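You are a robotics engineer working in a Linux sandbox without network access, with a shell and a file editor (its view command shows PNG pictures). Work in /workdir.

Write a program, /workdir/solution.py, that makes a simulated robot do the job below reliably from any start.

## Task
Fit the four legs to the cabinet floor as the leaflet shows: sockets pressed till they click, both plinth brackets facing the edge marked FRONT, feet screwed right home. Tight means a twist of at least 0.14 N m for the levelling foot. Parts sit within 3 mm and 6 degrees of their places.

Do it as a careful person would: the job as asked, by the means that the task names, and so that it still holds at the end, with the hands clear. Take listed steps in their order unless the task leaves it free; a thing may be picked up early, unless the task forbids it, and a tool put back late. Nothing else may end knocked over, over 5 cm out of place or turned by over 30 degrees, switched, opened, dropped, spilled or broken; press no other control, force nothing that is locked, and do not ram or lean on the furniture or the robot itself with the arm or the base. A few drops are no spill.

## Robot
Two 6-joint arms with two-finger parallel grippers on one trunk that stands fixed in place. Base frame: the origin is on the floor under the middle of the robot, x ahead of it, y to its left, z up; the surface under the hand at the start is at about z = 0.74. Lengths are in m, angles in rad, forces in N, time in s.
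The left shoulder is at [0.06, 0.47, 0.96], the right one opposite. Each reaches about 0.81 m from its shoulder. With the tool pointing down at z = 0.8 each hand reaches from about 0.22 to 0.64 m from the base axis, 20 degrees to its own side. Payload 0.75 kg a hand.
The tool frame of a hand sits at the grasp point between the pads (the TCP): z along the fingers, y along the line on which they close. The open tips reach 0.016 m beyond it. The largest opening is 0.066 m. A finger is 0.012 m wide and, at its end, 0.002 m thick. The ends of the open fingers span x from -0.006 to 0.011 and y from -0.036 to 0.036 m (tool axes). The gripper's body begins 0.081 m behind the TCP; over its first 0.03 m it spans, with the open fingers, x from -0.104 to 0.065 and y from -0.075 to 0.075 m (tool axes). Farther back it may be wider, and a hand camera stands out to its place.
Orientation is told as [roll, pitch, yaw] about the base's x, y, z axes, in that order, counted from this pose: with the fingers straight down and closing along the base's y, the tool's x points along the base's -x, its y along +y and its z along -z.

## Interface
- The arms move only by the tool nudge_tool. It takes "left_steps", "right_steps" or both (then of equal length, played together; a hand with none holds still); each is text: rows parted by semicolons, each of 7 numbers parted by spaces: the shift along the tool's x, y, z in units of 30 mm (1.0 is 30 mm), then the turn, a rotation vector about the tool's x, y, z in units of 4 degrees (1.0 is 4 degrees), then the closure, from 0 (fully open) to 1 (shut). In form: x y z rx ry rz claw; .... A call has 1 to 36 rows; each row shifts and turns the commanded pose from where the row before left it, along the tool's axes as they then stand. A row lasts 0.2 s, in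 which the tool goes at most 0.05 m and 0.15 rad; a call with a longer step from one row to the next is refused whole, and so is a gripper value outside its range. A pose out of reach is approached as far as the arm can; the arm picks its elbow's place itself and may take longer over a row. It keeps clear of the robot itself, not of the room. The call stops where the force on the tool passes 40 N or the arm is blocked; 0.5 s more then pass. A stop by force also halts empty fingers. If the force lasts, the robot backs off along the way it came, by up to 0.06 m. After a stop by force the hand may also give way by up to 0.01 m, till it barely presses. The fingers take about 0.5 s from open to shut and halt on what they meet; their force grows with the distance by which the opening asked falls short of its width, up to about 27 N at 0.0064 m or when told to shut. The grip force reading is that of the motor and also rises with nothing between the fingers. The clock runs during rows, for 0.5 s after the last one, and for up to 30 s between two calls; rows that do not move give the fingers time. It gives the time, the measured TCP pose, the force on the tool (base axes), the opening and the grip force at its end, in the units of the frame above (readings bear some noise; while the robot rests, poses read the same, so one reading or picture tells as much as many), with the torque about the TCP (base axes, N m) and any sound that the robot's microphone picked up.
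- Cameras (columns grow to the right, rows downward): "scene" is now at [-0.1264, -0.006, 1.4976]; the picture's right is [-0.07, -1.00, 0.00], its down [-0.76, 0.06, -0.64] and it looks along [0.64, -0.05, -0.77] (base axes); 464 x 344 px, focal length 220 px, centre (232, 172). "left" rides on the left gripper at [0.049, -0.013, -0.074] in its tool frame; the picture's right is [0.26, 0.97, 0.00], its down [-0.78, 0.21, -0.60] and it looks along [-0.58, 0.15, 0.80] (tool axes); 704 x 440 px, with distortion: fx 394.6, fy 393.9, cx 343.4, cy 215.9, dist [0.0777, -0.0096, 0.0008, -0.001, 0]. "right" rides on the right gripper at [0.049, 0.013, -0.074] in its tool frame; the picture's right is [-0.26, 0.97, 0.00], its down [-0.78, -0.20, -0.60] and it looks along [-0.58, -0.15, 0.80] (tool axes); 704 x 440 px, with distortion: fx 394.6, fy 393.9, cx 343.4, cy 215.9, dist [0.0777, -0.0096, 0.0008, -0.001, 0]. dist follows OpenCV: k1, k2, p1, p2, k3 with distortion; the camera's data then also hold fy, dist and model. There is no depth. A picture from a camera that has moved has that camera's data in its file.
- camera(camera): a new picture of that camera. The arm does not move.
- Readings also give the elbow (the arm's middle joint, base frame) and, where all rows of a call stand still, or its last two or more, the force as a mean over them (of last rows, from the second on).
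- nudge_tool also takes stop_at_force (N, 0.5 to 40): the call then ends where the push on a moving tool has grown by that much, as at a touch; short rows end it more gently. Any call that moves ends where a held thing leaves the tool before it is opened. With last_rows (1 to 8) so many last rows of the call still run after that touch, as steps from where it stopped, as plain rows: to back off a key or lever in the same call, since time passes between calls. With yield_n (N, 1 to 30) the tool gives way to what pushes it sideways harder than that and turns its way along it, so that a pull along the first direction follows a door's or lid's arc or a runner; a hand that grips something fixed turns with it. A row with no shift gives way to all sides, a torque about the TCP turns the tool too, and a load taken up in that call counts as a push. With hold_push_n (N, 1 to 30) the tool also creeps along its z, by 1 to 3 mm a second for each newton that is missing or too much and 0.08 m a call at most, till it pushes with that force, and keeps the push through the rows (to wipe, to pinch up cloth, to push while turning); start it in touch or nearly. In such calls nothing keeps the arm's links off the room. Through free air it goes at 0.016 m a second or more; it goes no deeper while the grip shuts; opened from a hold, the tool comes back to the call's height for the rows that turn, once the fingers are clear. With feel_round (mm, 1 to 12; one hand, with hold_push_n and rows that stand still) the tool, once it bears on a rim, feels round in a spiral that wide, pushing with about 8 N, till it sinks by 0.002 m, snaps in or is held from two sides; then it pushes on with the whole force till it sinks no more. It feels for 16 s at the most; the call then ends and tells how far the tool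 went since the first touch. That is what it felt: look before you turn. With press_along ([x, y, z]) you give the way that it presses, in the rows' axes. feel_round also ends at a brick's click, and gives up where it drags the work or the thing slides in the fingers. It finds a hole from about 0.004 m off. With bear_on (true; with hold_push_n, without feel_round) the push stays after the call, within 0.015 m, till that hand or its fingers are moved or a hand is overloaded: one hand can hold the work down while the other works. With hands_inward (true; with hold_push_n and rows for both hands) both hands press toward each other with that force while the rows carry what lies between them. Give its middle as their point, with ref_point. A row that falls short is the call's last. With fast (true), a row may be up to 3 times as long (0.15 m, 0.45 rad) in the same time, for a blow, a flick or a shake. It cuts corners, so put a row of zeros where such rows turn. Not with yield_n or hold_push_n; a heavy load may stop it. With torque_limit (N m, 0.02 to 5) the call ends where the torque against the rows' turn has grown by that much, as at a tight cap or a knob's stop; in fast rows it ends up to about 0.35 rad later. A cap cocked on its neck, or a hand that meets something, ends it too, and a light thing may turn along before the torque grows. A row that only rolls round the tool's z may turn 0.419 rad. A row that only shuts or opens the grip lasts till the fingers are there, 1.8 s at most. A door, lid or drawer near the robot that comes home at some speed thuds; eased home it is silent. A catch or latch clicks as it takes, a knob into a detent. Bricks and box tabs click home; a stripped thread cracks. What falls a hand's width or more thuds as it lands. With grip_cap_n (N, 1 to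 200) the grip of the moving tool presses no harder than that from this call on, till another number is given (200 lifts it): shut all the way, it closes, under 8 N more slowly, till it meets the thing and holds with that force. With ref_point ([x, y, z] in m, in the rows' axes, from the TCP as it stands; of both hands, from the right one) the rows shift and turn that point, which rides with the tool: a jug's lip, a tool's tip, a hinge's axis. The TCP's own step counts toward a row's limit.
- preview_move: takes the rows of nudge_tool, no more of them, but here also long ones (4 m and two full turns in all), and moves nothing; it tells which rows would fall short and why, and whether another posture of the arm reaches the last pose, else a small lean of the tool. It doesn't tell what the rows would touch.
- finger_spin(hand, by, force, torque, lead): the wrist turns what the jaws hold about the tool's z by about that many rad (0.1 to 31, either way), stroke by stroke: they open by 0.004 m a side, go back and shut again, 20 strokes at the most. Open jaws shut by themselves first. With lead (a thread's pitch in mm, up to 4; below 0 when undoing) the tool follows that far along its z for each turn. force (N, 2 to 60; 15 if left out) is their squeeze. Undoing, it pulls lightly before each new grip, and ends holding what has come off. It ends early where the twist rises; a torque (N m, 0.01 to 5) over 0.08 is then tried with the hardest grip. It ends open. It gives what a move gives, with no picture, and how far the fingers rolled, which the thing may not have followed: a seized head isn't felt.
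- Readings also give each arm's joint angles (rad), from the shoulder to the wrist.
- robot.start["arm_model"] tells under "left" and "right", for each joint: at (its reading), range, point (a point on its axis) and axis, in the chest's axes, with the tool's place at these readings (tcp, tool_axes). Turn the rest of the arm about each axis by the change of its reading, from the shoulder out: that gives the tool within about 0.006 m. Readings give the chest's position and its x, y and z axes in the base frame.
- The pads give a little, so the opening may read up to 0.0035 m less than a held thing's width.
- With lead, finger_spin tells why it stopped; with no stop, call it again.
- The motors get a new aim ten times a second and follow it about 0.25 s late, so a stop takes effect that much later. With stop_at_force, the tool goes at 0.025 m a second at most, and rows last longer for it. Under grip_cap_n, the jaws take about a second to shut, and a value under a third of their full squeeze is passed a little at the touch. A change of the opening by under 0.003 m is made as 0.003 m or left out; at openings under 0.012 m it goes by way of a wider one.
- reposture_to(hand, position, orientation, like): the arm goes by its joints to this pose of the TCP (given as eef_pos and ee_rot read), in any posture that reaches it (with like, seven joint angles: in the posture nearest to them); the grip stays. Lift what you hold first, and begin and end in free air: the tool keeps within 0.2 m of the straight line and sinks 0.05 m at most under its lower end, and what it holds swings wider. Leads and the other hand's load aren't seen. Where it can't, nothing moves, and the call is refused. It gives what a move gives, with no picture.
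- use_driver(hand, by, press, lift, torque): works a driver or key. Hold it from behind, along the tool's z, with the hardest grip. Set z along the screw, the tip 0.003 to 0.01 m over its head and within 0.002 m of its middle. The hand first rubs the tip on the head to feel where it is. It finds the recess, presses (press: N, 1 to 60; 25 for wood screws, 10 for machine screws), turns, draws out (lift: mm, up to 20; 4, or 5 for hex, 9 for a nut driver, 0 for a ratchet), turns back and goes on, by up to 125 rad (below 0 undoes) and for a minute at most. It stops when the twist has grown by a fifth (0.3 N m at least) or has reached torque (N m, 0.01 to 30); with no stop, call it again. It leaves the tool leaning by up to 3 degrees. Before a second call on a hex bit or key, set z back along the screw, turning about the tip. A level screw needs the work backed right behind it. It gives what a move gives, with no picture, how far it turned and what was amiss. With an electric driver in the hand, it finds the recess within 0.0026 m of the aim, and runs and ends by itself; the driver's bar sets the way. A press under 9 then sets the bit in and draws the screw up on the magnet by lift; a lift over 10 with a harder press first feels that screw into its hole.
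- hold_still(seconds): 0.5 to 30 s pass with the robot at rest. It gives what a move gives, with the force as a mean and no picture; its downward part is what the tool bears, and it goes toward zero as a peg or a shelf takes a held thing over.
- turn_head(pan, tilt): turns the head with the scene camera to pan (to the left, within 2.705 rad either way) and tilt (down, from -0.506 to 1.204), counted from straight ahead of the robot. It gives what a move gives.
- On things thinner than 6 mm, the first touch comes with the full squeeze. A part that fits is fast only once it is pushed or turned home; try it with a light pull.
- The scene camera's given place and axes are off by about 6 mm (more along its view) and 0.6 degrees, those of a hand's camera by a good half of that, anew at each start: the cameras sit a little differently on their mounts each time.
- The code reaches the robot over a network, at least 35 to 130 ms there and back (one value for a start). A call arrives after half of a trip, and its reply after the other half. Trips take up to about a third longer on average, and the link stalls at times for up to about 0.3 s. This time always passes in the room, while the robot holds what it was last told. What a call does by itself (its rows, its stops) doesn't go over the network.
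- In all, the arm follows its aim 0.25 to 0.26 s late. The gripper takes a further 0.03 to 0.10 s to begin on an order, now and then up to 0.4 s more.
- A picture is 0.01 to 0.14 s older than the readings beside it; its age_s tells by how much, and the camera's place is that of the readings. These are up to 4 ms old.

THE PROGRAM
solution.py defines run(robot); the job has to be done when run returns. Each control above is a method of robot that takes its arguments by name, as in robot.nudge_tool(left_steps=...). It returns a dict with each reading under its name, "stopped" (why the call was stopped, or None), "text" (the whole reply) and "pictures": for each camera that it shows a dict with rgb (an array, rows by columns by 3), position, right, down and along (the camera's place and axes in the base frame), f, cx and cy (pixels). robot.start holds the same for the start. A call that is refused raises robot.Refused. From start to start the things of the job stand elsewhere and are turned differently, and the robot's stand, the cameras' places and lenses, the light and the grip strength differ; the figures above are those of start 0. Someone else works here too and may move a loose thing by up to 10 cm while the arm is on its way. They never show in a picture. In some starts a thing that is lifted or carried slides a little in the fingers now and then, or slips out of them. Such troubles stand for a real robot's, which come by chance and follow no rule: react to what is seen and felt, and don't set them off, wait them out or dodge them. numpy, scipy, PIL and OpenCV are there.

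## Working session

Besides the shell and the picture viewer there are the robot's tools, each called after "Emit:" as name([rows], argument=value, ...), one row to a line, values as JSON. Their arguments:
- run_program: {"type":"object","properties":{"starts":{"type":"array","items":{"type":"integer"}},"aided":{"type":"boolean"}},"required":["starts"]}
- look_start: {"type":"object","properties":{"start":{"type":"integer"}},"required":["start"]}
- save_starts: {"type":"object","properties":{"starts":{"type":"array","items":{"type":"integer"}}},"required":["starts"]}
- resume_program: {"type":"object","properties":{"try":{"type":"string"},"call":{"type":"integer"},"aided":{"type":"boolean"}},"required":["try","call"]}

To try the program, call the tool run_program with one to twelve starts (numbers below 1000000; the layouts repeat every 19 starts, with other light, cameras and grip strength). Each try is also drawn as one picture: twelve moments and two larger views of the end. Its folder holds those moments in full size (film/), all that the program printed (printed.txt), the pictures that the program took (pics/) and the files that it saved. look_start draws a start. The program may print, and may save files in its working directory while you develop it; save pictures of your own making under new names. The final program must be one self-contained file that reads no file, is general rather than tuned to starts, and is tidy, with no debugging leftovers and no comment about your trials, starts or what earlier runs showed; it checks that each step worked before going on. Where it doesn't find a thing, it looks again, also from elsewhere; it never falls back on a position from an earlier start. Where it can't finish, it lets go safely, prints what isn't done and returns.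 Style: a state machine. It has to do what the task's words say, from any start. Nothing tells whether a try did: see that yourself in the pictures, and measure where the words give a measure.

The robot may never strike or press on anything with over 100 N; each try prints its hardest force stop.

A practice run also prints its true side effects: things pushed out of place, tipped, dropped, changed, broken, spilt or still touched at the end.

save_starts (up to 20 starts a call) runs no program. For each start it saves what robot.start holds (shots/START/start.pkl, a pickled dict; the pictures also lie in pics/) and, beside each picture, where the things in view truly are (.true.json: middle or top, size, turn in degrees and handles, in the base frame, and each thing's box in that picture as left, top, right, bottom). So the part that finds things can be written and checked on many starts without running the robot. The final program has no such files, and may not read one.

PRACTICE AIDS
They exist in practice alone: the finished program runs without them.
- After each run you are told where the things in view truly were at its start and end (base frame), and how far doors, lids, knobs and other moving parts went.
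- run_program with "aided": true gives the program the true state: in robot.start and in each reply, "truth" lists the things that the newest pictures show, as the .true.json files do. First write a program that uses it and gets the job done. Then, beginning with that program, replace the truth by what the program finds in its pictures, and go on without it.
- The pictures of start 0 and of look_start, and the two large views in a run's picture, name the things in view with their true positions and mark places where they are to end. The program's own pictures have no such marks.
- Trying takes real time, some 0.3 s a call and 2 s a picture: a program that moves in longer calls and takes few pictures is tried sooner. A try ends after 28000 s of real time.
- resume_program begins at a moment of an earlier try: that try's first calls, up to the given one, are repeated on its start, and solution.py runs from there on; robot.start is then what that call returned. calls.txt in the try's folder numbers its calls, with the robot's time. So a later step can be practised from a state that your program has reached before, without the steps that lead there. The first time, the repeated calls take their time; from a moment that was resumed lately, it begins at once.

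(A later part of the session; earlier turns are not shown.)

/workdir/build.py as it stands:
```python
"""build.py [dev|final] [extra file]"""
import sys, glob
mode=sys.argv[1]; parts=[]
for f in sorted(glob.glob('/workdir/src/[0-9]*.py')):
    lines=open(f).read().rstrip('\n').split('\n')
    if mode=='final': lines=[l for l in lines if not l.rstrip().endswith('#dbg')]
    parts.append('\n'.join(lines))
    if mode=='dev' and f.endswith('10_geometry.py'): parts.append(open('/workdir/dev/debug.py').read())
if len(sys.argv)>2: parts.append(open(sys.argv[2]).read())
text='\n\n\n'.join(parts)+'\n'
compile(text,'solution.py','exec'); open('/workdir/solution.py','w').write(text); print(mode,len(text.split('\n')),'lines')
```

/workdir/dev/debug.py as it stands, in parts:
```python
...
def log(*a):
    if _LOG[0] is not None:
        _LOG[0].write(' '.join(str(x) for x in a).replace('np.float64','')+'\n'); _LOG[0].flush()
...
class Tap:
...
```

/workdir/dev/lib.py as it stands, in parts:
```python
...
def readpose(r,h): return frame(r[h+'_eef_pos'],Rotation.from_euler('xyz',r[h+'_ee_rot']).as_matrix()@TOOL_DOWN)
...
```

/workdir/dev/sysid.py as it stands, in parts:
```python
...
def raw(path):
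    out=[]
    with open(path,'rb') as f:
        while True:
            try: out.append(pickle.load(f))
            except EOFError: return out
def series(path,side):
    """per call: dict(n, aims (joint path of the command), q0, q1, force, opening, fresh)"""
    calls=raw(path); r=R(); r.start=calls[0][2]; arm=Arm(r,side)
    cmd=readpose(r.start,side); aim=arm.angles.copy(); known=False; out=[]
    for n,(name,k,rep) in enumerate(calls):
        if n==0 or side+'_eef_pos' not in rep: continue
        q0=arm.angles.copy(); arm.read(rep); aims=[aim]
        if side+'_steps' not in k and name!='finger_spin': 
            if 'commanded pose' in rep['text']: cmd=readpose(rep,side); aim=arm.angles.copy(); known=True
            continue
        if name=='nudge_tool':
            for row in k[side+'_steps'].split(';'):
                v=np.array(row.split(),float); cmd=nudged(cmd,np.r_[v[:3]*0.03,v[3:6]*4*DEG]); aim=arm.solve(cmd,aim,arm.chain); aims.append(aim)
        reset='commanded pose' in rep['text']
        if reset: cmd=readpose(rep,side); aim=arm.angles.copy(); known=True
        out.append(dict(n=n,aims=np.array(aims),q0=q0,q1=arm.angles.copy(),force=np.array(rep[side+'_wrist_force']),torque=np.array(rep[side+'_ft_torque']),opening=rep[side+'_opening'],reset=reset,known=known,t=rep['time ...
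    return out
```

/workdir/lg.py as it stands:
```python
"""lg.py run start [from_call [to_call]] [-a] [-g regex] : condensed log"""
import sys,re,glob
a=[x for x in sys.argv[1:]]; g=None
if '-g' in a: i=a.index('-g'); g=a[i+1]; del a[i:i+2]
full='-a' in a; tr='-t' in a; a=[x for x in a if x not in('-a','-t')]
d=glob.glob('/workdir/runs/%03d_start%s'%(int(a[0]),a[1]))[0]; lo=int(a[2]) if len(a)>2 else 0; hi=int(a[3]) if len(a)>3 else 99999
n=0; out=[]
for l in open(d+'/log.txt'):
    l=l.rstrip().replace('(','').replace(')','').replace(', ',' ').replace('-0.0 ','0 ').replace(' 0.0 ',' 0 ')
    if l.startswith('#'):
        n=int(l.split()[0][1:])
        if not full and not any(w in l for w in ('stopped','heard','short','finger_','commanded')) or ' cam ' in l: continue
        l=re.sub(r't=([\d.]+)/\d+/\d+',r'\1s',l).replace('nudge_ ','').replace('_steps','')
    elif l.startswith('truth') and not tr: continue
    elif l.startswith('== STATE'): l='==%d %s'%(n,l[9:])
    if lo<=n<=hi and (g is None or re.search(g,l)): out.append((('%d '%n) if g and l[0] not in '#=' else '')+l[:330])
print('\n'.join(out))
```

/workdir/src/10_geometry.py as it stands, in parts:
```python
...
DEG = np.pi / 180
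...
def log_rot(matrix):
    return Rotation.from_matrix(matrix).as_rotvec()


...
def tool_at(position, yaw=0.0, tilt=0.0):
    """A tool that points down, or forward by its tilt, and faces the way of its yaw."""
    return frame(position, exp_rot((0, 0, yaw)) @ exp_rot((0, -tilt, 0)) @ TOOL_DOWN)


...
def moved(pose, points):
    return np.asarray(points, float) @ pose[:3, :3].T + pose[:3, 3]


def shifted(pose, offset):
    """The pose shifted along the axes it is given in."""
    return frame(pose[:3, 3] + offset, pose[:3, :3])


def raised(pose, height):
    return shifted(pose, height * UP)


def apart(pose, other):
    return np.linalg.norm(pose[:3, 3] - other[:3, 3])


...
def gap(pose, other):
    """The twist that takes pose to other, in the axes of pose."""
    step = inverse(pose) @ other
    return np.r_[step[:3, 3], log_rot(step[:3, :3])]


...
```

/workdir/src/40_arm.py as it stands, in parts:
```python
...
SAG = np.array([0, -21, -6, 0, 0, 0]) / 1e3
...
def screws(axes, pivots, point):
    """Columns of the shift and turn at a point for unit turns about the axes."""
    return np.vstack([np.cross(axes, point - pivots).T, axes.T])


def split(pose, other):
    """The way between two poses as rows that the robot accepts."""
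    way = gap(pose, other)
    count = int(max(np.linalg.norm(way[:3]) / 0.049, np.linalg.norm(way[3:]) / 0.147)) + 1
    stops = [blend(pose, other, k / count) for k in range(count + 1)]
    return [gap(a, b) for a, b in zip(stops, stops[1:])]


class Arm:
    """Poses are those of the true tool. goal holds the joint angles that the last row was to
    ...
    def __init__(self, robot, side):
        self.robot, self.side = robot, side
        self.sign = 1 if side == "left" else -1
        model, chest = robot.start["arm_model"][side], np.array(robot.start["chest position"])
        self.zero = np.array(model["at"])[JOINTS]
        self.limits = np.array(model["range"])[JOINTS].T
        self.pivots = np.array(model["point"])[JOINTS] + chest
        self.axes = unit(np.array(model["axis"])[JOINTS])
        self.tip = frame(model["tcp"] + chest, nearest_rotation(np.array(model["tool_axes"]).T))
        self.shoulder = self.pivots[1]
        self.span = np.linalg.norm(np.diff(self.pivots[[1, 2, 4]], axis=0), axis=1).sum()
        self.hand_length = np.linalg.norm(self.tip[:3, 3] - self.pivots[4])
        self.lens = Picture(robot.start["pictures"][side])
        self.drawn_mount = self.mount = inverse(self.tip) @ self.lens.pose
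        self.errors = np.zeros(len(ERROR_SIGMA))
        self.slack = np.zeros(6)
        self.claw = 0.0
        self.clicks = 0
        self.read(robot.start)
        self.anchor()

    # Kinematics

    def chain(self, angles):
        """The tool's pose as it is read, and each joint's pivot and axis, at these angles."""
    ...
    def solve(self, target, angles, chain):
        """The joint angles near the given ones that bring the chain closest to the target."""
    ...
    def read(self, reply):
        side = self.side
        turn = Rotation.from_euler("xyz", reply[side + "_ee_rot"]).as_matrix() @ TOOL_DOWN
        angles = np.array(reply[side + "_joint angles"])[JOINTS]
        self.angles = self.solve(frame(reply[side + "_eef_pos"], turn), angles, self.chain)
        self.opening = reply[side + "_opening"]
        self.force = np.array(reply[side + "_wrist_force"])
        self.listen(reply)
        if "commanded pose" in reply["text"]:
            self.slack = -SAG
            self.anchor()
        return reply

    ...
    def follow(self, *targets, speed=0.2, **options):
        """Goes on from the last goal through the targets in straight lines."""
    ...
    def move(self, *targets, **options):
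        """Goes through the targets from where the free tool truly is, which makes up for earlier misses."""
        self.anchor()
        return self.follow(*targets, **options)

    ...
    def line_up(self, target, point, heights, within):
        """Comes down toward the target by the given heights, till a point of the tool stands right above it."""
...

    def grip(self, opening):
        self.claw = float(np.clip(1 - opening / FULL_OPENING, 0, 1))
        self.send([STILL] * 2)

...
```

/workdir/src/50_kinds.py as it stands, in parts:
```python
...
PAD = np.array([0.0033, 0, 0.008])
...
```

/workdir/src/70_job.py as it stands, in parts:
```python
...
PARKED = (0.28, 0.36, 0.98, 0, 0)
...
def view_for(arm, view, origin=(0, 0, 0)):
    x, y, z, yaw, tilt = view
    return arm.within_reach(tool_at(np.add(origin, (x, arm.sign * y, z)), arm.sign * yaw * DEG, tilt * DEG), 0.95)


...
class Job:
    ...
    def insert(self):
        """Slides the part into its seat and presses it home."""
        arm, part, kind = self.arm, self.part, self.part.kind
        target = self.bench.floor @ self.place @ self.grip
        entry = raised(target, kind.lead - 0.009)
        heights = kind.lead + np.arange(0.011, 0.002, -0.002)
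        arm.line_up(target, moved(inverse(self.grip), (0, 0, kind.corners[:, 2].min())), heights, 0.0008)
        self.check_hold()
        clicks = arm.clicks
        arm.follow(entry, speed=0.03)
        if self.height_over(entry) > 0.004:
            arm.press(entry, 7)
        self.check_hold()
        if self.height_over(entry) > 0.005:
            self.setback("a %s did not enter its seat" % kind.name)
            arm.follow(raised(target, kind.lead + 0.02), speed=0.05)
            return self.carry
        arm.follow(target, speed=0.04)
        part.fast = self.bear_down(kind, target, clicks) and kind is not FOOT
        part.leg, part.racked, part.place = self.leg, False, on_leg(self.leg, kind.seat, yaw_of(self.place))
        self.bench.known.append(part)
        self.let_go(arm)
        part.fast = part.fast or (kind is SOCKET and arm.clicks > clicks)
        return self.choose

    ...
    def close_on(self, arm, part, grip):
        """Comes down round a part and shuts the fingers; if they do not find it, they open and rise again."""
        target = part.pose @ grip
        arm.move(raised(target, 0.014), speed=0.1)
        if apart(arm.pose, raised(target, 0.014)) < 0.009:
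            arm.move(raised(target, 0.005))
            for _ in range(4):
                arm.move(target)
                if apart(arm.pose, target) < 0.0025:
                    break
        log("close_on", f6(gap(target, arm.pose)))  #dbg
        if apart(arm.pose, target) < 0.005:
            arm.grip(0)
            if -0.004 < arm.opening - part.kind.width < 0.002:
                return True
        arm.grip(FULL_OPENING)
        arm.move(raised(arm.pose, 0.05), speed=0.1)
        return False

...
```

```bash
cd /workdir && sed -i 's/def series(path,side):/def series(path,side,quant=lambda v:v):/; s/v=np.array(row.split(),float);/v=quant(np.array(row.split(),float));/' dev/sysid.py && cat > tmp/id4.py <<'EOF'
exec(open('/workdir/dev/sysid.py').read())
np.set_printoptions(precision=1,suppress=True,linewidth=200,formatter={'float':lambda x:'%6.1f'%x})
for step in (1e-9,0.001,0.005,0.01,0.02,0.05):
    S=series('runs/026_start0/raw.pkl','left',lambda v:np.round(v/step)*step)
    U=S[63:]; d=np.array([s['aims'][-1]-s['q1'] for s in U])*1e3; dq=np.array([s['q1']-s['q0'] for s in U])*1e3
    print(step,np.array([np.sqrt((d[dq[:,j]>5,j].var()+d[dq[:,j]<-5,j].var())/2) for j in range(6)]))
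S=series('runs/026_start0/raw.pkl','left')
arm=S[0]['arm']
# residual in Cartesian space after the play model
U=S[63:]; d=np.array([s['aims'][-1]-s['q1'] for s in U])*1e3; dq=np.array([s['q1']-s['q0'] for s in U])*1e3
res=np.zeros_like(d)
for j in range(6):
    A=np.c_[np.clip(dq[:,j]/3,-1,1),np.ones(len(d))]; x=np.linalg.lstsq(A,d[:,j],rcond=None)[0]; res[:,j]=d[:,j]-A@x; print(j,x)
pose,piv,ax=arm.chain(U[0]['q1']); J=screws(ax,piv,pose[:3,3]); print(J*100)
C=res@J.T
for i in range(0,120,10): print(i,C[i:i+10].mean(0),C[i:i+10].std(0))
EOF
python3 tmp/id4.py
```

```text
1e-09 [   1.4    4.3    6.4    2.7    5.3    3.9]
0.001 [   1.4    4.8    6.9    2.8    5.3    3.8]
0.005 [   2.7    9.3    8.8    6.8    9.5    8.0]
0.01 [   4.0    5.0    8.9    5.0    9.3   13.6]
0.02 [   7.7   14.9   27.2    8.8   12.7   19.6]
0.05 [   7.9   20.9   43.7    8.5   46.5   66.4]
0 [   4.0    1.4]
1 [  11.1   -8.7]
2 [   3.1    2.8]
3 [   1.2   -6.9]
4 [   0.5   -3.8]
5 [   4.0    3.2]
[[ -33.5   -8.0  -21.8  -11.9  -15.8    0.0]
 [ -42.3    6.3   17.1  -15.2   12.3    0.0]
 [  -0.0  -54.0  -28.9    0.2    0.1   -0.0]
 [   0.0   61.7   61.7  -76.1   61.5    1.0]
 [   0.0   78.7   78.7   59.7   78.9    0.7]
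 [-100.0    0.0   -0.0   25.6   -1.2  100.0]]
0 [  -0.8    0.4   -0.9   -0.1    2.3    0.2] [   1.2    0.9    3.8    3.6    5.3    3.5]
10 [   0.1    0.2    0.7   -2.2   -1.7   -1.7] [   1.1    1.1    3.4    4.5    6.1    5.0]
20 [   0.0    0.5   -0.3   -1.1    1.7    0.2] [   1.4    1.2    6.1    7.9   10.3    3.1]
30 [  -0.7    0.8   -1.0    1.5    2.6    1.5] [   1.0    1.2    4.4    5.6    7.2    4.1]
40 [  -0.1    0.5    0.8   -1.5    0.2    2.2] [   0.7    1.4    3.6    5.6    6.9    2.2]
50 [  -0.4    0.1    2.1   -1.9   -2.9    0.4] [   1.0    0.7    3.4    3.7    4.8    2.4]
60 [  -0.1   -0.3    1.3   -2.3   -2.7    0.5] [   1.0    1.1    4.8    5.4    5.7    2.2]
70 [  -0.7    0.4   -1.2    1.1    2.5   -0.2] [   1.1    1.1    4.5    6.8    8.3    3.1]
80 [  -0.2   -0.8   -0.3   -0.9    1.2   -1.3] [   1.0    1.3    3.2    4.7    5.2    5.3]
90 [   0.6   -1.0   -0.7   -0.3   -1.1   -1.5] [   1.0    1.1    4.0    4.9    6.5    5.5]
100 [   0.7   -0.7   -1.0    3.8    0.2   -0.8] [   1.5    1.0    3.7    6.7    8.7    3.6]
110 [   1.3   -0.1    0.5    3.8   -2.2    0.4] [   1.3    1.0    2.3    3.8    5.5    6.4]
```

```bash
cd /workdir && cat > tmp/id5.py <<'EOF'
exec(open('/workdir/dev/sysid.py').read())
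np.set_printoptions(precision=1,suppress=True,linewidth=200,formatter={'float':lambda x:'%5.0f'%x})
C=raw('runs/026_start0/raw.pkl'); S=series('runs/026_start0/raw.pkl','left'); arm=S[0]['arm']
q0=np.array(C[2][2]['left_joint angles']); p0=readpose(C[2][2],'left')
for s in S[1:40]:
    r=C[s['n']][2]; p=readpose(r,'left'); c=arm.chain(s['aims'][-1])[0]
    print('%3d'%s['n'],(np.array(r['left_joint angles'])-q0)*1e3,'a',(s['aims'][-1]-S[0]['aims'][-1])[:3]*1e3,'pose-cmd',np.array2string(np.r_[p[:3,3]-c[:3,3],log_rot(p[:3,:3]@c[:3,:3].T)]*1e3,formatter={'float':lambda x:'%5.1f'%x}))
print(C[20][2]['text'])
EOF
python3 tmp/id5.py
```

```text
  3 [    0     0     0    -1     0    -4     0] a [    2     2    -2] pose-cmd [  0.2   0.9  -0.1  -1.9   1.7   4.5]
  4 [    2     0     0    -1     0    -5     0] a [    4     4    -4] pose-cmd [  1.1   1.2   0.5  -1.5  -3.1   2.0]
  5 [    2     3     0    -3     9     3    -1] a [    6     6    -6] pose-cmd [ -0.4   1.9   0.1  -3.3   7.1   3.5]
  6 [    4     3     0    -3     9     3     0] a [    8     8    -8] pose-cmd [  0.3   2.5   0.7  -3.0   4.3   3.0]
  7 [    6     3     0    -5     9     3     0] a [   10    10   -10] pose-cmd [  0.7   2.4   1.4  -2.7   1.5  -1.5]
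  8 [    9     3     0    -5     9     3     2] a [   12    12   -12] pose-cmd [  0.3   1.4   1.7  -2.4  -1.3  -2.0]
  9 [    9    12     0   -17    17    14     2] a [   14    14   -14] pose-cmd [  0.3   1.3   1.2  -4.2   5.8  -0.4]
 10 [   11    13     0   -17    17    14     2] a [   16    16   -16] pose-cmd [  0.9   1.7   1.1  -4.0   5.0  -1.9]
 11 [   13    13     0   -17    17    14     2] a [   18    18   -18] pose-cmd [  1.5   2.4   1.5  -3.7   2.2  -2.4]
 12 [   14    13     0   -19    17    10     4] a [   20    20   -20] pose-cmd [  2.0   1.9   2.1  -5.5  -4.6  -4.8]
 13 [   18    19     0   -26    21    24    13] a [   22    22   -22] pose-cmd [  1.0   1.9   1.4  -1.3   3.6   1.6]
 14 [   20    19     0   -26    23    23    13] a [   24    24   -24] pose-cmd [  0.9   1.8   2.0  -1.1   0.8  -2.9]
 15 [   23    20     0   -26    23    23    14] a [   26    26   -26] pose-cmd [  1.3   1.9   2.6  -0.9  -2.0  -3.4]
 16 [   23    24     0   -33    30    33    16] a [   28    28   -28] pose-cmd [  0.5   1.5   2.5  -0.8   5.2  -1.8]
 17 [   23    24     0   -33    30    28    16] a [   26    26   -26] pose-cmd [  0.6  -0.1   2.1  -5.0   5.0  -1.2]
 18 [   23    26     0   -35    30    26    16] a [   24    24   -24] pose-cmd [ -0.1  -1.4   1.5  -7.2   5.8  -0.7]
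 19 [   23    26     0   -35    23    21    16] a [   22    22   -22] pose-cmd [  0.3  -2.0   0.8  -5.3   1.6  -2.3]
 20 [   23    26     0   -35    23    21    16] a [   20    20   -20] pose-cmd [ -0.7  -3.0   0.2  -5.5   4.4  -1.8]
 21 [   21    26     0   -35    23    23    16] a [   18    18   -18] pose-cmd [ -1.2  -3.6  -0.4  -3.8   7.2   0.6]
 22 [   21    26     0   -35    17    23    16] a [   16    16   -16] pose-cmd [ -1.4  -3.6  -0.9   0.0   7.1  -1.0]
 23 [   18    26     0   -29    17    14    13] a [   14    14   -14] pose-cmd [ -0.9  -3.4  -2.8  -3.2   5.8   1.6]
 24 [   16    26     0   -29    17    14    11] a [   12    12   -12] pose-cmd [ -1.2  -3.7  -3.3  -2.5  10.7   2.0]
 25 [   11    26     0   -29    17    14     6] a [   10    10   -10] pose-cmd [ -0.4  -2.8  -3.9  -2.8  13.5   2.5]
 26 [   11    26     0   -26     9     9     6] a [    8     8    -8] pose-cmd [ -0.2  -2.4  -5.2   2.0   9.3   1.0]
 27 [    9    24     0   -24     9    10     6] a [    6     6    -6] pose-cmd [ -1.2  -3.0  -5.6   1.7  14.1   3.5]
 28 [    9    24     0   -19     5     3     6] a [    4     4    -4] pose-cmd [ -1.5  -2.6  -7.8   3.4  12.9   4.0]
 29 [    7    24     0   -19     5     3     6] a [    2     2    -2] pose-cmd [ -2.0  -3.1  -8.3   3.1  15.7   4.5]
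 30 [    6    24     0   -17     2     5    -1] a [   -0     0    -0] pose-cmd [ -2.4  -2.7  -8.6   5.8  19.5  -0.0]
 31 [    2    24     0   -17     2     5    -3] a [   -2    -2     2] pose-cmd [ -2.3  -2.7  -9.1   5.5  22.3   0.5]
 32 [    0    20     0    -8    -5    -5    -7] a [   -4    -4     4] pose-cmd [ -1.8  -2.0 -10.2   9.1  17.1  -0.9]
 33 [   -3    19     0    -7    -2    -5    -8] a [   -6    -6     6] pose-cmd [ -2.1  -2.1 -10.3   4.8  19.9   1.6]
 34 [   -5    19     0    -7    -2    -5   -10] a [   -8    -8     8] pose-cmd [ -2.2  -1.9 -10.8   4.4  22.6   2.2]
 35 [   -5    13     0     0   -10   -14   -10] a [  -10   -10    10] pose-cmd [ -2.1  -2.0 -11.2   8.1  16.4   0.8]
 36 [   -7    13     0     0   -10   -12   -10] a [  -12   -12    12] pose-cmd [ -3.0  -2.6 -11.6   7.7  21.2   1.3]
 37 [   -8    12     0     0   -10   -14   -15] a [  -14   -14    14] pose-cmd [ -3.0  -2.8 -10.7   5.3  20.0  -0.1]
 38 [  -12     7     0     6   -10   -17   -20] a [  -16   -16    16] pose-cmd [ -2.7  -2.9 -10.6   2.9  19.7  -2.5]
 39 [  -15     5     0    11   -16   -24   -24] a [  -18   -18    18] pose-cmd [ -1.9  -1.4 -11.2   4.5  17.5  -1.9]
 40 [  -15     3     0    13   -17   -24   -24] a [  -20   -20    20] pose-cmd [ -2.9  -2.3 -11.6   6.1  20.3  -3.3]
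 41 [  -15     3     0    13   -17   -24   -24] a [  -18   -18    18] pose-cmd [ -2.2  -0.9 -10.9   6.5  17.5  -3.9]
time_s: 20.9
left_eef_pos: [0.4718, 0.1281, 0.8595]
left_ee_rot: [-0.002, 0.033, 0.005]
left_wrist_force: [-2.4, 0.8, 0.0]
left_ft_torque: [-0.06, 0.0, 0.04]
left_opening: 0.066
left_gripper_force: 0.1
left_joint angles: [0.684, 0.763, 0.0, 1.066, 0.023, 1.337, 0.684]
left_elbow: [0.2539, 0.3121, 1.136]
right_eef_pos: [0.2801, -0.3611, 0.9829]
right_ee_rot: [0.007, -0.018, -0.003]
right_wrist_force: [0.3, 0.5, 0.0]
right_ft_torque: [-0.02, 0.03, -0.01]
right_opening: 0.066
right_gripper_force: 0.1
right_joint angles: [0.461, -0.353, 0.0, 2.19, -0.002, 1.285, 0.463]
right_elbow: [0.017, -0.4911, 1.262]
left joints allow a turn about the tool's z of: [3.665, -2.269]
chest position: [0.0001, -0.0002, 0.96]
chest axes: [[1.0, 0.0, 0.0], [0.0, 1.0, 0.0], [0.0, 0.0, 1.0]]
head pan, tilt: [-0.073, 0.873]
```

```bash
cd /workdir && cat > tmp/e2.py <<'EOF'
CONFIGS=[((4.5,12,3,2,4,3),1.0,5),((4.0,13,1.5,0.5,0.5,3),1.0,5),((4.0,13,1.5,0.5,0.5,3),0.7,5),((3.2,13,0,0,0,0),0.7,5),((4.0,13,1.5,0.5,0.5,3),0.7,2),((3.2,13,3,0,0,0),0.85,2.5)]
def run(robot):
    global PLAY
    robot=Tap(robot); rng=np.random.default_rng(1); res=[]
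    arms=[Arm(robot,'left'),Arm(robot,'right')]
    for a in arms: a.move(view_for(a,PARKED))
    def rows_to(self,target,push=0.0):
        goal=self.solve(target,self.goal,self.true_chain)
        self.slack=np.clip(self.slack+G[1]*(goal-self.goal),-PLAY,PLAY)
        aim=goal+SAG+self.slack; rows=split(self.chain(self.aim)[0],self.chain(aim)[0]); self.goal,self.aim=goal,aim; return rows
    def anchor(self):
        self.goal=self.goal+G[0]*(self.angles-self.goal); self.aim=self.goal+SAG+self.slack
    G=[1,5]; Arm.rows_to=rows_to; Arm.anchor=anchor
    for arm in arms:
        for t in range(7):
            tg=tool_at((rng.choice([0.34,0.5])+rng.uniform(-.01,.01),arm.sign*0.13+rng.uniform(-.03,.03),0.87),rng.uniform(-.3,.3),rng.uniform(0,.2))
            for c,(play,gain,rate) in enumerate(CONFIGS):
                PLAY=np.array(play)/1e3; G[:]=1,rate; tg=shifted(tg,rng.uniform(-1,1,3)*0.003)
                arm.move(shifted(tg,(-0.07,0,0.03)),raised(tg,0.02)); e=[]
                def err(p): e.append(np.r_[moved(arm.pose,(0,0,0.035))-moved(p,(0,0,0.035)),gap(p,arm.pose)[3:]])
                for k,h in enumerate((0.011,0.009,0.007,0.005,0.003)):
                    G[0]=1 if k==0 else gain; arm.move(raised(tg,h)); err(raised(tg,h))
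                arm.follow(raised(tg,-0.004),speed=0.03); err(raised(tg,-0.004))
                res.append((c,arm.side,np.array(e)))
        G[0]=1; arm.move(view_for(arm,PARKED))
    pickle.dump(res,open('res.pkl','wb'))
EOF
python3 build.py dev tmp/e2.py
```

```text
dev 1933 lines
```

Emit:
run_program(starts=[0,5], aided=true)

```text
start 0: the program ran to its end; ended at 641 s after 592 calls; force stops 0; side effects: none; picture: runs/027_start0/film.png
truly, at the start (base frame, m): cabinet floor middle [0.504, -0.067, 0.749], turned -87.0 degrees; leg tube middle [0.407, -0.402, 0.788], turned -68.0 degrees; leg tube middle [0.477, -0.374, 0.788], turned -68.0 degrees; leg tube middle [0.546, -0.346, 0.788], turned -68.0 degrees; leg tube middle [0.616, -0.318, 0.788], turned -68.0 degrees; plinth bracket middle [0.632, 0.228, 0.748], turned -60.0 degrees; plinth bracket middle [0.72, 0.3, 0.748], turned -158.0 degrees; leg socket middle [0.402, 0.206, 0.76], turned -114.0 degrees; levelling foot middle [0.439, -0.48, 0.767], turned -68.0 degrees; leg socket middle [0.391, 0.342, 0.76], turned -86.0 degrees; levelling foot middle [0.508, -0.452, 0.767], turned -68.0 degrees; leg socket middle [0.527, 0.21, 0.76], turned -76.0 degrees; levelling foot middle [0.578, -0.424, 0.767], turned -68.0 degrees; leg socket middle [0.508, 0.352, 0.76], turned -64.0 degrees; levelling foot middle [0.647, -0.395, 0.767], turned -68.0 degrees; leg rack middle [0.527, -0.399, 0.754], turned -68.0 degrees
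truly, at the end (base frame, m): cabinet floor middle [0.504, -0.067, 0.749], turned -87.0 degrees; leg tube middle [0.407, -0.402, 0.788], turned -68.0 degrees; leg tube middle [0.477, -0.374, 0.788], turned -68.0 degrees; leg tube middle [0.546, -0.346, 0.788], turned -68.0 degrees; leg tube middle [0.616, -0.318, 0.788], turned -68.0 degrees; plinth bracket middle [0.632, 0.228, 0.748], turned -60.0 degrees; plinth bracket middle [0.72, 0.3, 0.748], turned -158.0 degrees; leg socket middle [0.402, 0.206, 0.76], turned -114.0 degrees; levelling foot middle [0.439, -0.48, 0.767], turned -68.0 degrees; leg socket middle [0.391, 0.342, 0.76], turned -86.0 degrees; levelling foot middle [0.508, -0.452, 0.767], turned -68.0 degrees; leg socket middle [0.527, 0.21, 0.76], turned -76.0 degrees; levelling foot middle [0.578, -0.424, 0.767], turned -68.0 degrees; leg socket middle [0.508, 0.352, 0.76], turned -64.0 degrees; levelling foot middle [0.647, -0.395, 0.767], turned -68.0 degrees; leg rack middle [0.527, -0.399, 0.754], turned -68.0 degrees

start 5: the program ran to its end; ended at 650 s after 592 calls; force stops 0; side effects: none; picture: runs/027_start5/film.png
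truly, at the start (base frame, m): cabinet floor middle [0.545, -0.039, 0.749], turned -87.0 degrees; leg tube middle [0.405, -0.304, 0.788], turned -92.0 degrees; leg tube middle [0.48, -0.307, 0.788], turned -92.0 degrees; leg tube middle [0.555, -0.31, 0.788], turned -92.0 degrees; leg tube middle [0.63, -0.313, 0.788], turned -92.0 degrees; plinth bracket middle [0.612, 0.207, 0.748], turned -49.0 degrees; plinth bracket middle [0.666, 0.305, 0.748], turned -119.0 degrees; leg socket middle [0.36, 0.201, 0.76], turned -86.0 degrees; levelling foot middle [0.401, -0.388, 0.767], turned -92.0 degrees; leg socket middle [0.348, 0.324, 0.76], turned -99.0 degrees; levelling foot middle [0.476, -0.391, 0.767], turned -92.0 degrees; leg socket middle [0.523, 0.213, 0.76], turned -89.0 degrees; levelling foot middle [0.551, -0.394, 0.767], turned -92.0 degrees; leg socket middle [0.484, 0.336, 0.76], turned -85.0 degrees; levelling foot middle [0.626, -0.397, 0.767], turned -92.0 degrees; leg rack middle [0.516, -0.35, 0.754], turned -92.0 degrees
truly, at the end (base frame, m): cabinet floor middle [0.545, -0.039, 0.749], turned -87.0 degrees; leg tube middle [0.405, -0.304, 0.788], turned -92.0 degrees; leg tube middle [0.48, -0.307, 0.788], turned -92.0 degrees; leg tube middle [0.555, -0.31, 0.788], turned -92.0 degrees; leg tube middle [0.63, -0.313, 0.788], turned -92.0 degrees; plinth bracket middle [0.612, 0.207, 0.748], turned -49.0 degrees; plinth bracket middle [0.666, 0.305, 0.748], turned -119.0 degrees; leg socket middle [0.36, 0.201, 0.76], turned -86.0 degrees; levelling foot middle [0.401, -0.388, 0.767], turned -92.0 degrees; leg socket middle [0.348, 0.324, 0.76], turned -99.0 degrees; levelling foot middle [0.476, -0.391, 0.767], turned -92.0 degrees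; leg socket middle [0.523, 0.213, 0.76], turned -89.0 degrees; levelling foot middle [0.551, -0.394, 0.767], turned -92.0 degrees; leg socket middle [0.484, 0.336, 0.76], turned -85.0 degrees; levelling foot middle [0.626, -0.397, 0.767], turned -92.0 degrees; leg rack middle [0.516, -0.35, 0.754], turned -92.0 degrees
```

```bash
cd /workdir && cat > tmp/id6.py <<'EOF'
import pickle,glob,sys,numpy as np
np.set_printoptions(linewidth=200,formatter={'float':lambda x:'%5.2f'%x})
for d in sorted(glob.glob('runs/%s_start*'%sys.argv[1])):
    R=pickle.load(open(d+'/res.pkl','rb')); print(d)
    for c in sorted({r[0] for r in R}):
        E=np.array([r[2] for r in R if r[0]==c])*1e3
        print(c,'xy rms',np.sqrt((E[...,:2]**2).sum(-1).mean(0)),'z',np.sqrt((E[...,2]**2).mean(0)),'last mean',E[:,-1,:3].mean(0),'step sd',(E[:,-1]-E[:,-2])[:,:2].std(0),'rot',np.sqrt((E[:,2:,3:]**2).sum(-1).mean())/17.45)
EOF
python3 tmp/id6.py 027
```

```text
runs/027_start0
0 xy rms [ 4.00  2.52  1.85  2.22  1.59  2.35] z [ 1.68  2.04  1.16  0.99  0.94  2.76] last mean [ 0.84  0.28  1.63] step sd [ 0.81  1.06] rot 0.4628039046848245
1 xy rms [ 3.49  2.67  1.59  1.66  1.34  2.11] z [ 2.26  1.87  1.50  1.18  1.54  2.17] last mean [ 1.03 -0.00  1.69] step sd [ 0.84  1.17] rot 0.41511867061427177
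2 xy rms [ 3.91  2.82  2.26  1.42  1.42  1.75] z [ 1.08  1.79  1.45  1.28  1.26  2.62] last mean [ 0.59 -0.26  2.10] step sd [ 1.33  1.07] rot 0.3894752563202588
3 xy rms [ 2.72  2.03  2.59  1.90  1.41  1.79] z [ 2.48  1.62  1.46  1.83  1.22  1.85] last mean [ 0.16  0.20  1.49] step sd [ 1.01  0.78] rot 0.45208229196490995
4 xy rms [ 3.15  2.34  2.12  1.30  1.30  1.42] z [ 1.77  1.74  1.72  1.36  0.92  1.91] last mean [ 0.80 -0.12  1.32] step sd [ 0.72  0.69] rot 0.3695796769347474
5 xy rms [ 2.22  2.44  1.39  1.12  1.61  1.26] z [ 1.57  1.43  0.98  1.32  0.83  2.56] last mean [ 0.47  0.04  1.53] step sd [ 1.04  1.23] rot 0.35867595329044716
runs/027_start5
0 xy rms [ 3.83  2.26  1.82  2.02  1.64  2.12] z [ 1.81  1.42  0.97  1.14  0.80  2.58] last mean [ 0.80 -0.11  1.77] step sd [ 1.12  1.12] rot 0.4314508869219766
1 xy rms [ 2.55  2.85  1.98  1.59  1.02  1.86] z [ 1.27  1.79  2.11  1.52  0.87  1.86] last mean [ 1.00  0.18  1.41] step sd [ 0.87  1.04] rot 0.40873173719652667
2 xy rms [ 2.81  2.64  1.77  1.09  1.32  0.75] z [ 1.82  1.44  1.40  1.23  1.16  2.31] last mean [ 0.08  0.09  1.53] step sd [ 1.12  0.92] rot 0.3277481379465261
3 xy rms [ 1.65  3.22  2.29  1.44  0.82  1.24] z [ 1.19  2.00  1.71  2.11  1.33  3.00] last mean [ 0.21  0.41  2.19] step sd [ 0.83  0.83] rot 0.38820283791252785
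4 xy rms [ 2.05  2.83  1.98  1.26  1.34  1.29] z [ 1.13  1.93  1.45  1.28  1.51  2.54] last mean [ 0.74  0.28  2.20] step sd [ 0.72  1.02] rot 0.34542157673906926
5 xy rms [ 2.07  2.32  1.58  0.99  1.17  1.67] z [ 1.19  2.40  1.74  1.62  1.20  2.76] last mean [ 0.11  0.22  1.74] step sd [ 0.87  0.97] rot 0.3864688363336462
```

```bash
cd /workdir && grep -n "PLAY\|anchor\|line_up" src/*.py | grep -v dbg
```

```text
src/40_arm.py:8:PLAY = np.array([4.5, 12, 3, 2, 4, 3]) / 1e3
src/40_arm.py:52:        self.anchor()
src/40_arm.py:128:            self.anchor()
src/40_arm.py:135:    def anchor(self):
src/40_arm.py:142:        self.slack = np.clip(self.slack + 5 * (goal - self.goal), -PLAY, PLAY)
src/40_arm.py:173:        self.anchor()
src/40_arm.py:181:    def line_up(self, target, point, heights, within):
src/70_job.py:185:        arm.line_up(target, inverse(self.grip)[:3, 3], (0.010, 0.007, 0.004), 0.002)
src/70_job.py:200:        arm.line_up(target, moved(inverse(self.grip), (0, 0, kind.corners[:, 2].min())), heights, 0.0008)
src/70_job.py:241:            arm.anchor()
src/70_job.py:292:            arm.line_up(start, FINGERTIP, (0.016, 0.006, 0), 0)
```

```bash
cd /workdir && python3 - <<'EOF'
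p='src/40_arm.py'; s=open(p).read()
s=s.replace("PLAY = np.array([4.5, 12, 3, 2, 4, 3]) / 1e3","PLAY = np.array([3.6, 13, 2, 0.3, 0.3, 2]) / 1e3")
s=s.replace("self.slack + 5 * (goal - self.goal)","self.slack + 2.3 * (goal - self.goal)")
s=s.replace('''        self.read(robot.start)
        self.anchor()
''','''        self.read(robot.start)
        self.goal = self.angles
        self.anchor()
''')
s=s.replace('''    def anchor(self):
        """Takes the motors' aim to lie just as far from the joints as sag and slack explain."""
        self.goal, self.aim = self.angles, self.angles + SAG + self.slack
''','''    def anchor(self, share=1.0):
        """Takes a share of the last miss to be lasting, so that the next rows make up for it."""
        self.goal = self.goal + share * (self.angles - self.goal)
        self.aim = self.goal + SAG + self.slack
''')
s=s.replace('''        if "commanded pose" in reply["text"]:
            self.slack = -SAG
            self.anchor()
''','''        if "commanded pose" in reply["text"]:
            self.slack, self.goal, self.aim = -SAG, self.angles, self.angles
''')
a=s.index("    def line_up("); b=s.index("    def grip(")
s=s[:a]+'''    def line_up(self, target, point, heights, within):
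        """Comes down toward the target by the given heights, till a point of the tool stands right above it."""
        for step, height in enumerate(heights):
            self.anchor(0.75 if step else 1.0)
            self.follow(raised(target, height))
            miss = moved(self.pose, point) - moved(raised(target, height), point)
            askew = np.linalg.norm(gap(self.pose, target)[3:])
            log("line_up", step, np.round(miss * 1e3, 1), round(askew / DEG, 2))  #dbg
            if height == heights[-1] and np.linalg.norm(miss * (1, 1, 0.4)) < within and askew < within * 800 * DEG:
                break

'''+s[b:]
open(p,'w').write(s)
p='src/70_job.py'; s=open(p).read()
s=s.replace("(0.010, 0.007, 0.004), 0.002)","(0.010, 0.006, 0.003, 0.003), 0.0025)")
s=s.replace("heights = kind.lead + np.arange(0.011, 0.002, -0.002)","heights = kind.lead + np.array([0.011, 0.008, 0.005] + [0.003] * 5)")
s=s.replace("heights, 0.0008)","heights, 0.0011)")
s=s.replace('''            arm.move(raised(target, 0.005))
            for _ in range(4):
                arm.move(target)
                if apart(arm.pose, target) < 0.0025:
                    break
''','''            arm.line_up(target, PAD, (0.005, 0, 0, 0, 0), 0.002)
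''')
open(p,'w').write(s)
EOF
python3 build.py dev
```

```text
dev 1901 lines
```

Emit:
run_program(starts=[0,3], aided=true)

```text
start 0: the program ran to its end; ended at 627 s after 448 calls; force stops 1, the hardest at 41 N; side effects: none; picture: runs/028_start0/film.png
truly, at the start (base frame, m): cabinet floor middle [0.504, -0.067, 0.749], turned -87.0 degrees; leg tube middle [0.407, -0.402, 0.788], turned -68.0 degrees; leg tube middle [0.477, -0.374, 0.788], turned -68.0 degrees; leg tube middle [0.546, -0.346, 0.788], turned -68.0 degrees; leg tube middle [0.616, -0.318, 0.788], turned -68.0 degrees; plinth bracket middle [0.632, 0.228, 0.748], turned -60.0 degrees; plinth bracket middle [0.72, 0.3, 0.748], turned -158.0 degrees; leg socket middle [0.402, 0.206, 0.76], turned -114.0 degrees; levelling foot middle [0.439, -0.48, 0.767], turned -68.0 degrees; leg socket middle [0.391, 0.342, 0.76], turned -86.0 degrees; levelling foot middle [0.508, -0.452, 0.767], turned -68.0 degrees; leg socket middle [0.527, 0.21, 0.76], turned -76.0 degrees; levelling foot middle [0.578, -0.424, 0.767], turned -68.0 degrees; leg socket middle [0.508, 0.352, 0.76], turned -64.0 degrees; levelling foot middle [0.647, -0.395, 0.767], turned -68.0 degrees; leg rack middle [0.527, -0.399, 0.754], turned -68.0 degrees
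truly, at the end (base frame, m): cabinet floor middle [0.419, -0.022, 0.749], turned -87.0 degrees; leg tube middle [0.321, -0.03, 0.8], turned -21.0 degrees; leg tube middle [0.512, -0.152, 0.806], turned -87.0 degrees; leg tube middle [0.342, -0.162, 0.807], turned 4.0 degrees; leg tube middle [0.327, 0.109, 0.806], turned 3.0 degrees; plinth bracket middle [0.632, 0.228, 0.748], turned -60.0 degrees; plinth bracket middle [0.72, 0.3, 0.748], turned -158.0 degrees; leg socket middle [0.342, -0.161, 0.768], turned 93.0 degrees; levelling foot middle [0.439, -0.48, 0.767], turned -68.0 degrees; leg socket middle [0.497, 0.118, 0.767], turned -87.0 degrees; levelling foot middle [0.508, -0.452, 0.767], turned -68.0 degrees; leg socket middle [0.327, 0.108, 0.767], turned -87.0 degrees; levelling foot middle [0.578, -0.424, 0.767], turned -68.0 degrees; leg socket middle [0.512, -0.152, 0.767], turned 93.0 degrees; levelling foot middle [0.647, -0.395, 0.767], turned -68.0 degrees; leg rack middle [0.527, -0.399, 0.754], turned -68.0 degrees
Setback: a socket did not enter its seat
Setback: a socket did not enter its seat
Setback: a socket did not enter its seat
Setback: a socket did not enter its seat
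Setback: a socket did not enter its seat
Setback: the floor is not where it was
Setback: the floor is not where it was
Setback: the floor is not where it was
Setback: the floor is not where it was
Setback: the floor is not where it was
Setback: the floor is not where it was
Setback: the floor is not where it was
Setback: the floor is not where it was
Setback: the floor is not where it was
Stopping: the place for a tube could not be measured
Not done: tube of the back left leg, bracket of the front left leg, bracket of the front right leg, foot of the front left leg, foot of the front right leg, foot of the back left leg, foot of the back right leg

start 3: the program ran to its end; ended at 540 s after 373 calls; force stops 0; side effects: none; picture: runs/028_start3/film.png
truly, at the start (base frame, m): cabinet floor middle [0.55, -0.008, 0.749], turned -75.0 degrees; leg tube middle [0.453, -0.284, 0.788], turned -91.0 degrees; leg tube middle [0.528, -0.285, 0.788], turned -91.0 degrees; leg tube middle [0.603, -0.287, 0.788], turned -91.0 degrees; leg tube middle [0.678, -0.288, 0.788], turned -91.0 degrees; plinth bracket middle [0.687, 0.281, 0.748], turned -58.0 degrees; plinth bracket middle [0.7, 0.374, 0.748], turned -141.0 degrees; leg socket middle [0.426, 0.277, 0.76], turned -84.0 degrees; levelling foot middle [0.452, -0.368, 0.767], turned -91.0 degrees; leg socket middle [0.448, 0.412, 0.76], turned -95.0 degrees; levelling foot middle [0.527, -0.369, 0.767], turned -91.0 degrees; leg socket middle [0.576, 0.258, 0.76], turned -96.0 degrees; levelling foot middle [0.602, -0.371, 0.767], turned -91.0 degrees; leg socket middle [0.572, 0.359, 0.76], turned -86.0 degrees; levelling foot middle [0.677, -0.372, 0.767], turned -91.0 degrees; leg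 rack middle [0.565, -0.328, 0.754], turned -91.0 degrees
truly, at the end (base frame, m): cabinet floor middle [0.414, -0.048, 0.749], turned -78.0 degrees; leg tube middle [0.358, -0.198, 0.807], turned -79.0 degrees; leg tube middle [0.525, -0.164, 0.807], turned -78.0 degrees; leg tube middle [0.303, 0.067, 0.806], turned -78.0 degrees; leg tube middle [0.309, -0.033, 0.8], turned -24.0 degrees; plinth bracket middle [0.687, 0.281, 0.748], turned -58.0 degrees; plinth bracket middle [0.7, 0.374, 0.748], turned -141.0 degrees; leg socket middle [0.303, 0.067, 0.767], turned -78.0 degrees; levelling foot middle [0.452, -0.368, 0.767], turned -91.0 degrees; leg socket middle [0.524, -0.163, 0.768], turned 102.0 degrees; levelling foot middle [0.527, -0.369, 0.767], turned -91.0 degrees; leg socket middle [0.358, -0.198, 0.768], turned -78.0 degrees; levelling foot middle [0.602, -0.371, 0.767], turned -91.0 degrees; leg socket middle [0.47, 0.101, 0.768], turned -78.0 degrees; levelling foot middle [0.677, -0.372, 0.767], turned -91.0 degrees; leg rack middle [0.565, -0.328, 0.754], turned -91.0 degrees
Setback: a socket did not enter its seat
Setback: a tube did not enter its seat
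Setback: a tube did not enter its seat
Setback: the floor is not where it was
Setback: the floor is not where it was
Setback: the floor is not where it was
Setback: the floor is not where it was
Setback: the floor is not where it was
Stopping: the place for a tube could not be measured
Not done: tube of the back left leg, bracket of the front left leg, bracket of the front right leg, foot of the front left leg, foot of the front right leg, foot of the back left leg, foot of the back right leg
```

```bash
cd /workdir && python3 lg.py 28 0 45 330 -g 'insert|height|SETB|stopped|held s|line_up [3-7]' | cut -c1-150 | awk '{ if ($2=="line_up") {last=$0} else { if ($2=="height" && last!="") print last; last=""; print } }' | head -90
```

```text
49 held socket 0.8 150 [0.6 0.1 -0.9 0 0.0 0.2] 0.0389
==50 insert socket left -1 1
57 line_up 6 [ 0.   0.5 -0.1] 0.45
58 height [3.1 -1.5 8.4 0.7 -0.5 -0.3] [ 0.  -0.5  6.7] 0
59 height [3.5 -1.5 8.1 0.8 -0.5 -0.4] [ 0.2  0.8 15.5] 0
59 SETBACK a socket did not enter its seat
62 held socket 0.79 152 [-0.2 -0.1 0.1 -0.1 0.5 -0.0] 0.0389
==63 insert socket left -1 1
69 line_up 5 [-0.5  0.7 -1. ] 0.33
70 height [2.1 -0.6 8.1 0.4 -0.4 -0.3] [-1.9  1.6  8.7] 0
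71 height [2.6 -1.4 7.7 0.5 -0.6 -0.2] [-2.9  2.3 17.9] 0
71 SETBACK a socket did not enter its seat
74 held socket 0.8 153 [-0.1 0 0 0.0 0.4 -0.1] 0.0389
==75 insert socket left -1 1
82 line_up 6 [-0.2 -0.  -0.2] 0.27
83 height [1.7 -2.3 7.9 0.4 -0.5 0.1] [-1.2  1.8  8.6] 0
84 height [1.9 -2.3 7.6 0.5 -0.7 0.1] [ 0.3 -0.5 16.7] 0
84 SETBACK a socket did not enter its seat
87 held socket 0.8 154 [-0.2 0 0.0 0.1 0.6 -0.0] 0.0389
==88 insert socket left -1 1
95 line_up 6 [0.  0.  1.8] 0.13
96 height [1.4 -1.7 8.2 0.7 -0.5 0.1] [ 1.  -1.   4.8] 0
97 height [1.7 -1.6 7.9 0.7 -0.6 -0.0] [ 0.5 -0.6 10.8] 0
97 SETBACK a socket did not enter its seat
100 held socket 0.8 156 [-0.1 0.1 0 0.1 0.5 0.0] 0.0389
==101 insert socket left -1 1
106 line_up 4 [ 0.2  0.5 -1.3] 0.05
107 height [0.9 0.5 4.0 0.2 -0.3 -0.1] [-2.3  2.2  6.8] 0
107 height [0.9 0.5 4.0 0.2 -0.3 -0.1] [-2.3  2.2  6.8] 0
109 height [0.8 0.6 -1.4 0.1 -0.2 -0.1] [-0.9  0.5 16.2] 1
121 held socket 0.87 134 [0.7 -0.1 -1.0 0.1 -0.1 0.2] 0.0389
140 held socket 0.82 154 [1.7 -0.1 -1.5 0.2 0 -0.2] 0.0389
==141 insert socket right -1 -1
145 line_up 3 [-0.5  0.8 -0.9] 0.28
146 height [0.4 0.7 4.4 -0.3 0 0.1] [ 0.1 -1.2  5.8] 0
147 height [0.1 0.6 1.9 -0.4 0 0.2] [ 0.  -1.1 11.8] 0
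149 height [0.3 0.6 2.6 -0.2 -0.1 0.2] [ 1.5  0.7 17.9] 0
150 height [0.2 0.6 -1.6 -0.1 -0.1 0.2] [ 5.7  3.3 21.7] 1
184 held socket 0.79 141 [-0.1 0 -0.9 -0.3 0.1 0.1] 0.0389
==185 insert socket left 1 1
193 line_up 7 [ 1.7 -1.2  2.7] 0.46
194 height [2.4 -1.6 7.6 0.5 -0.7 -0.1] [-1.5  1.3 10.5] 1
195 height [2.5 -1.7 7.4 0.5 -0.7 -0.1] [-2.1  1.  17.1] 1
195 SETBACK a socket did not enter its seat
198 held socket 0.79 143 [-0.2 0.1 0.1 0.4 0.6 -0.0] 0.0389
==199 insert socket left 1 1
205 line_up 5 [-0.6  0.8 -0.3] 0.21
206 height [1.6 -0.2 4.9 0 -0.3 0.0] [-3.1  3.5  5.3] 1
207 height [1.6 -0.1 1.8 0 -0.3 -0.0] [-0.1  0.8 12.5] 1
209 height [1.6 -0.1 2.2 0 -0.3 -0.0] [-2.9  2.5 19.9] 1
210 height [1.5 0.1 -1.6 -0.1 -0.3 -0.1] [-1.6  0.4 23.8] 2
223 held socket 0.66 134 [0.0 0.1 -1.7 0.1 -0.1 0.0] 0.0389
223 held socket 0.66 134 [0.0 0.1 -1.7 0.1 -0.1 0.0] 0.0389
240 held socket 0.88 140 [-1.4 0.1 -8.0 0 -0.2 -0.2] 0.0389
==241 insert socket right 1 -1
248 line_up 6 [ 0.2  0.5 -0.4] 0.06
249 height [1.6 1.0 5.9 -0.3 -0.6 -0.2] [-1.1 -0.4  3.7] 1
250 height [1.4 1.0 2.2 -0.4 -0.7 -0.1] [1.6 0.2 8.5] 1
252 height [1.3 1.0 2.6 -0.4 -0.7 -0.1] [ 2.6  0.7 15.9] 1
253 height [1.6 0.8 -2.1 -0.3 -0.7 -0.1] [ 2.2  1.  20.5] 2
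==267 insert tube right -1 -1
271 line_up 3 [-0.4  0.4 -1.1] 0.29
272 height [0.3 0.3 0.9 0.1 -0.5 -0.2] [2.5 0.6 1.9] 2
272 height [0.3 0.3 0.9 0.1 -0.5 -0.2] [2.5 0.6 1.9] 2
274 height [0.3 0.7 -1.5 0 -0.3 -0.3] [ 3.1  3.1 15.1] 2
287 SETBACK the floor is not where it was
295 SETBACK the floor is not where it was
303 SETBACK the floor is not where it was
311 SETBACK the floor is not where it was
==320 insert tube right 1 -1
324 line_up 3 [-0.4  0.6 -0.4] 0.14
325 height [0.6 1.6 4.6 -0.1 -0.3 0.1] [ 2.1  0.4 10.5] 2
326 height [0.6 1.7 4.3 -0.1 -0.6 0.1] [-1.5 -0.6 14. ] 2
328 height [3.7 2.8 16.8 -0.3 -1.9 0.2] [-0.9 -0.9 24.3] 2
#329 451.7s right=3 [0.513 -0.1486 0.8375] [-2.4 0.2 -2.6] 0.031 stopped in row 3 right hand: the force on the tool passed its limit at 41 N the readi
329 height [-1.9 0.2 -1.6 0.2 0 0.3] [-2.4  0.2 -2.6] 2
```

```bash
cd /workdir && python3 lg.py 28 3 290 335 | cut -c1-150 | grep -v 'line_up\|confirm' | head -40;  python3 lg.py 28 3 -g 'did not enter'; ls runs/028_start3/v3[0-3]*
```

```text
height [-0.3 -0.6 1.9 0 0.3 -0.1] [-2.5 -2.3  0.1] 2
height [-0.3 -0.6 1.9 0 0.3 -0.1] [-2.5 -2.3  0.1] 2
height [-0.1 -0.8 -1.0 0 0.2 -0.1] [ 1.6  5.7 12.6] 2
==301 choose tube right -1 1
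chosen tube right 8.5 [0.6784 -0.2902 0.7702 -0.9 0.0] tilt 22
==301 pick tube right -1 1
close_on [-0.2 -0.1 -1.7 0.1 -0.2 -0.0]
==308 carry tube right -1 1
place 6.1 None [-0.1 0.035 0.023 45.0 0.0]
lookout [47.6 43.4 38.4 53.0 24.2 12.4 23.6 27.1 10.4 17.0 41.7 15.2 24.2 56.7 15.4]
held tube 0.77 174 [0.0 0 -1.6 0.2 0.2 0.2] 0.0307
sight right 0.99 54 [-0.3 -1.0 0.3 -0.1 0 -0.0]
==311 set_down tube right None
down [2.9 0.1 -0.2 0 -0.3 -0.2] [-1.  -0.2  4.9]
==317 choose tube right None
chosen tube left 0.8 [0.3103 -0.0327 0.7815 56.3 0.0] tilt 8
==317 pick tube left None
close_on [-0.1 0.4 -0.2 0 -0.1 0.0]
==325 carry tube left None
place 0.5 1 1 [0.085 0.135 0.03 90.0 0.0]
lookout [83.0 50.3 44.5 95.3 54.2 43.0 80.6 82.8 42.8 57.3 54.3 68.4 48.7 51.2 41.8]
held tube 0.73 162 [0.9 0.6 -0.2 0 -0.5 0.0] 0.0307
sight left 1.0 22 [-0.7 0.5 0.7 0 -0.1 0.1]
SETBACK the floor is not where it was
scene [0.63 0.34 0.33] [0.4179 -0.0535 0.768 11.7 2.2]
sight left 1.0 81 [-4.4 -3.1 -0.4 0 0 -0.2]
sight left 1.0 65 [0.1 -0.5 0.6 -0.2 -0.1 -0.1]
lookout [83.0 51.8 43.2 95.3 54.1 42.3 82.0 82.8 42.8 57.3 56.2 68.4 48.7 51.2 43.5]
held tube 0.71 175 [0.0 -0.1 -0.3 -0.1 0.1 -0.0] 0.0307
sight left 1.0 17 [-0.8 -0.1 0.1 0 0 0.0]
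SETBACK the floor is not where it was
145 SETBACK a socket did not enter its seat
248 SETBACK a tube did not enter its seat
283 SETBACK a tube did not enter its seat
runs/028_start3/v303_tube.jpg
runs/028_start3/v310_floor.jpg
runs/028_start3/v310_held.jpg
runs/028_start3/v320_tube.jpg
runs/028_start3/v327_floor.jpg
runs/028_start3/v327_held.jpg
runs/028_start3/v331_floor.jpg
runs/028_start3/v333_floor.jpg
runs/028_start3/v335_floor.jpg
runs/028_start3/v335_held.jpg
runs/028_start3/v339_floor.jpg
```

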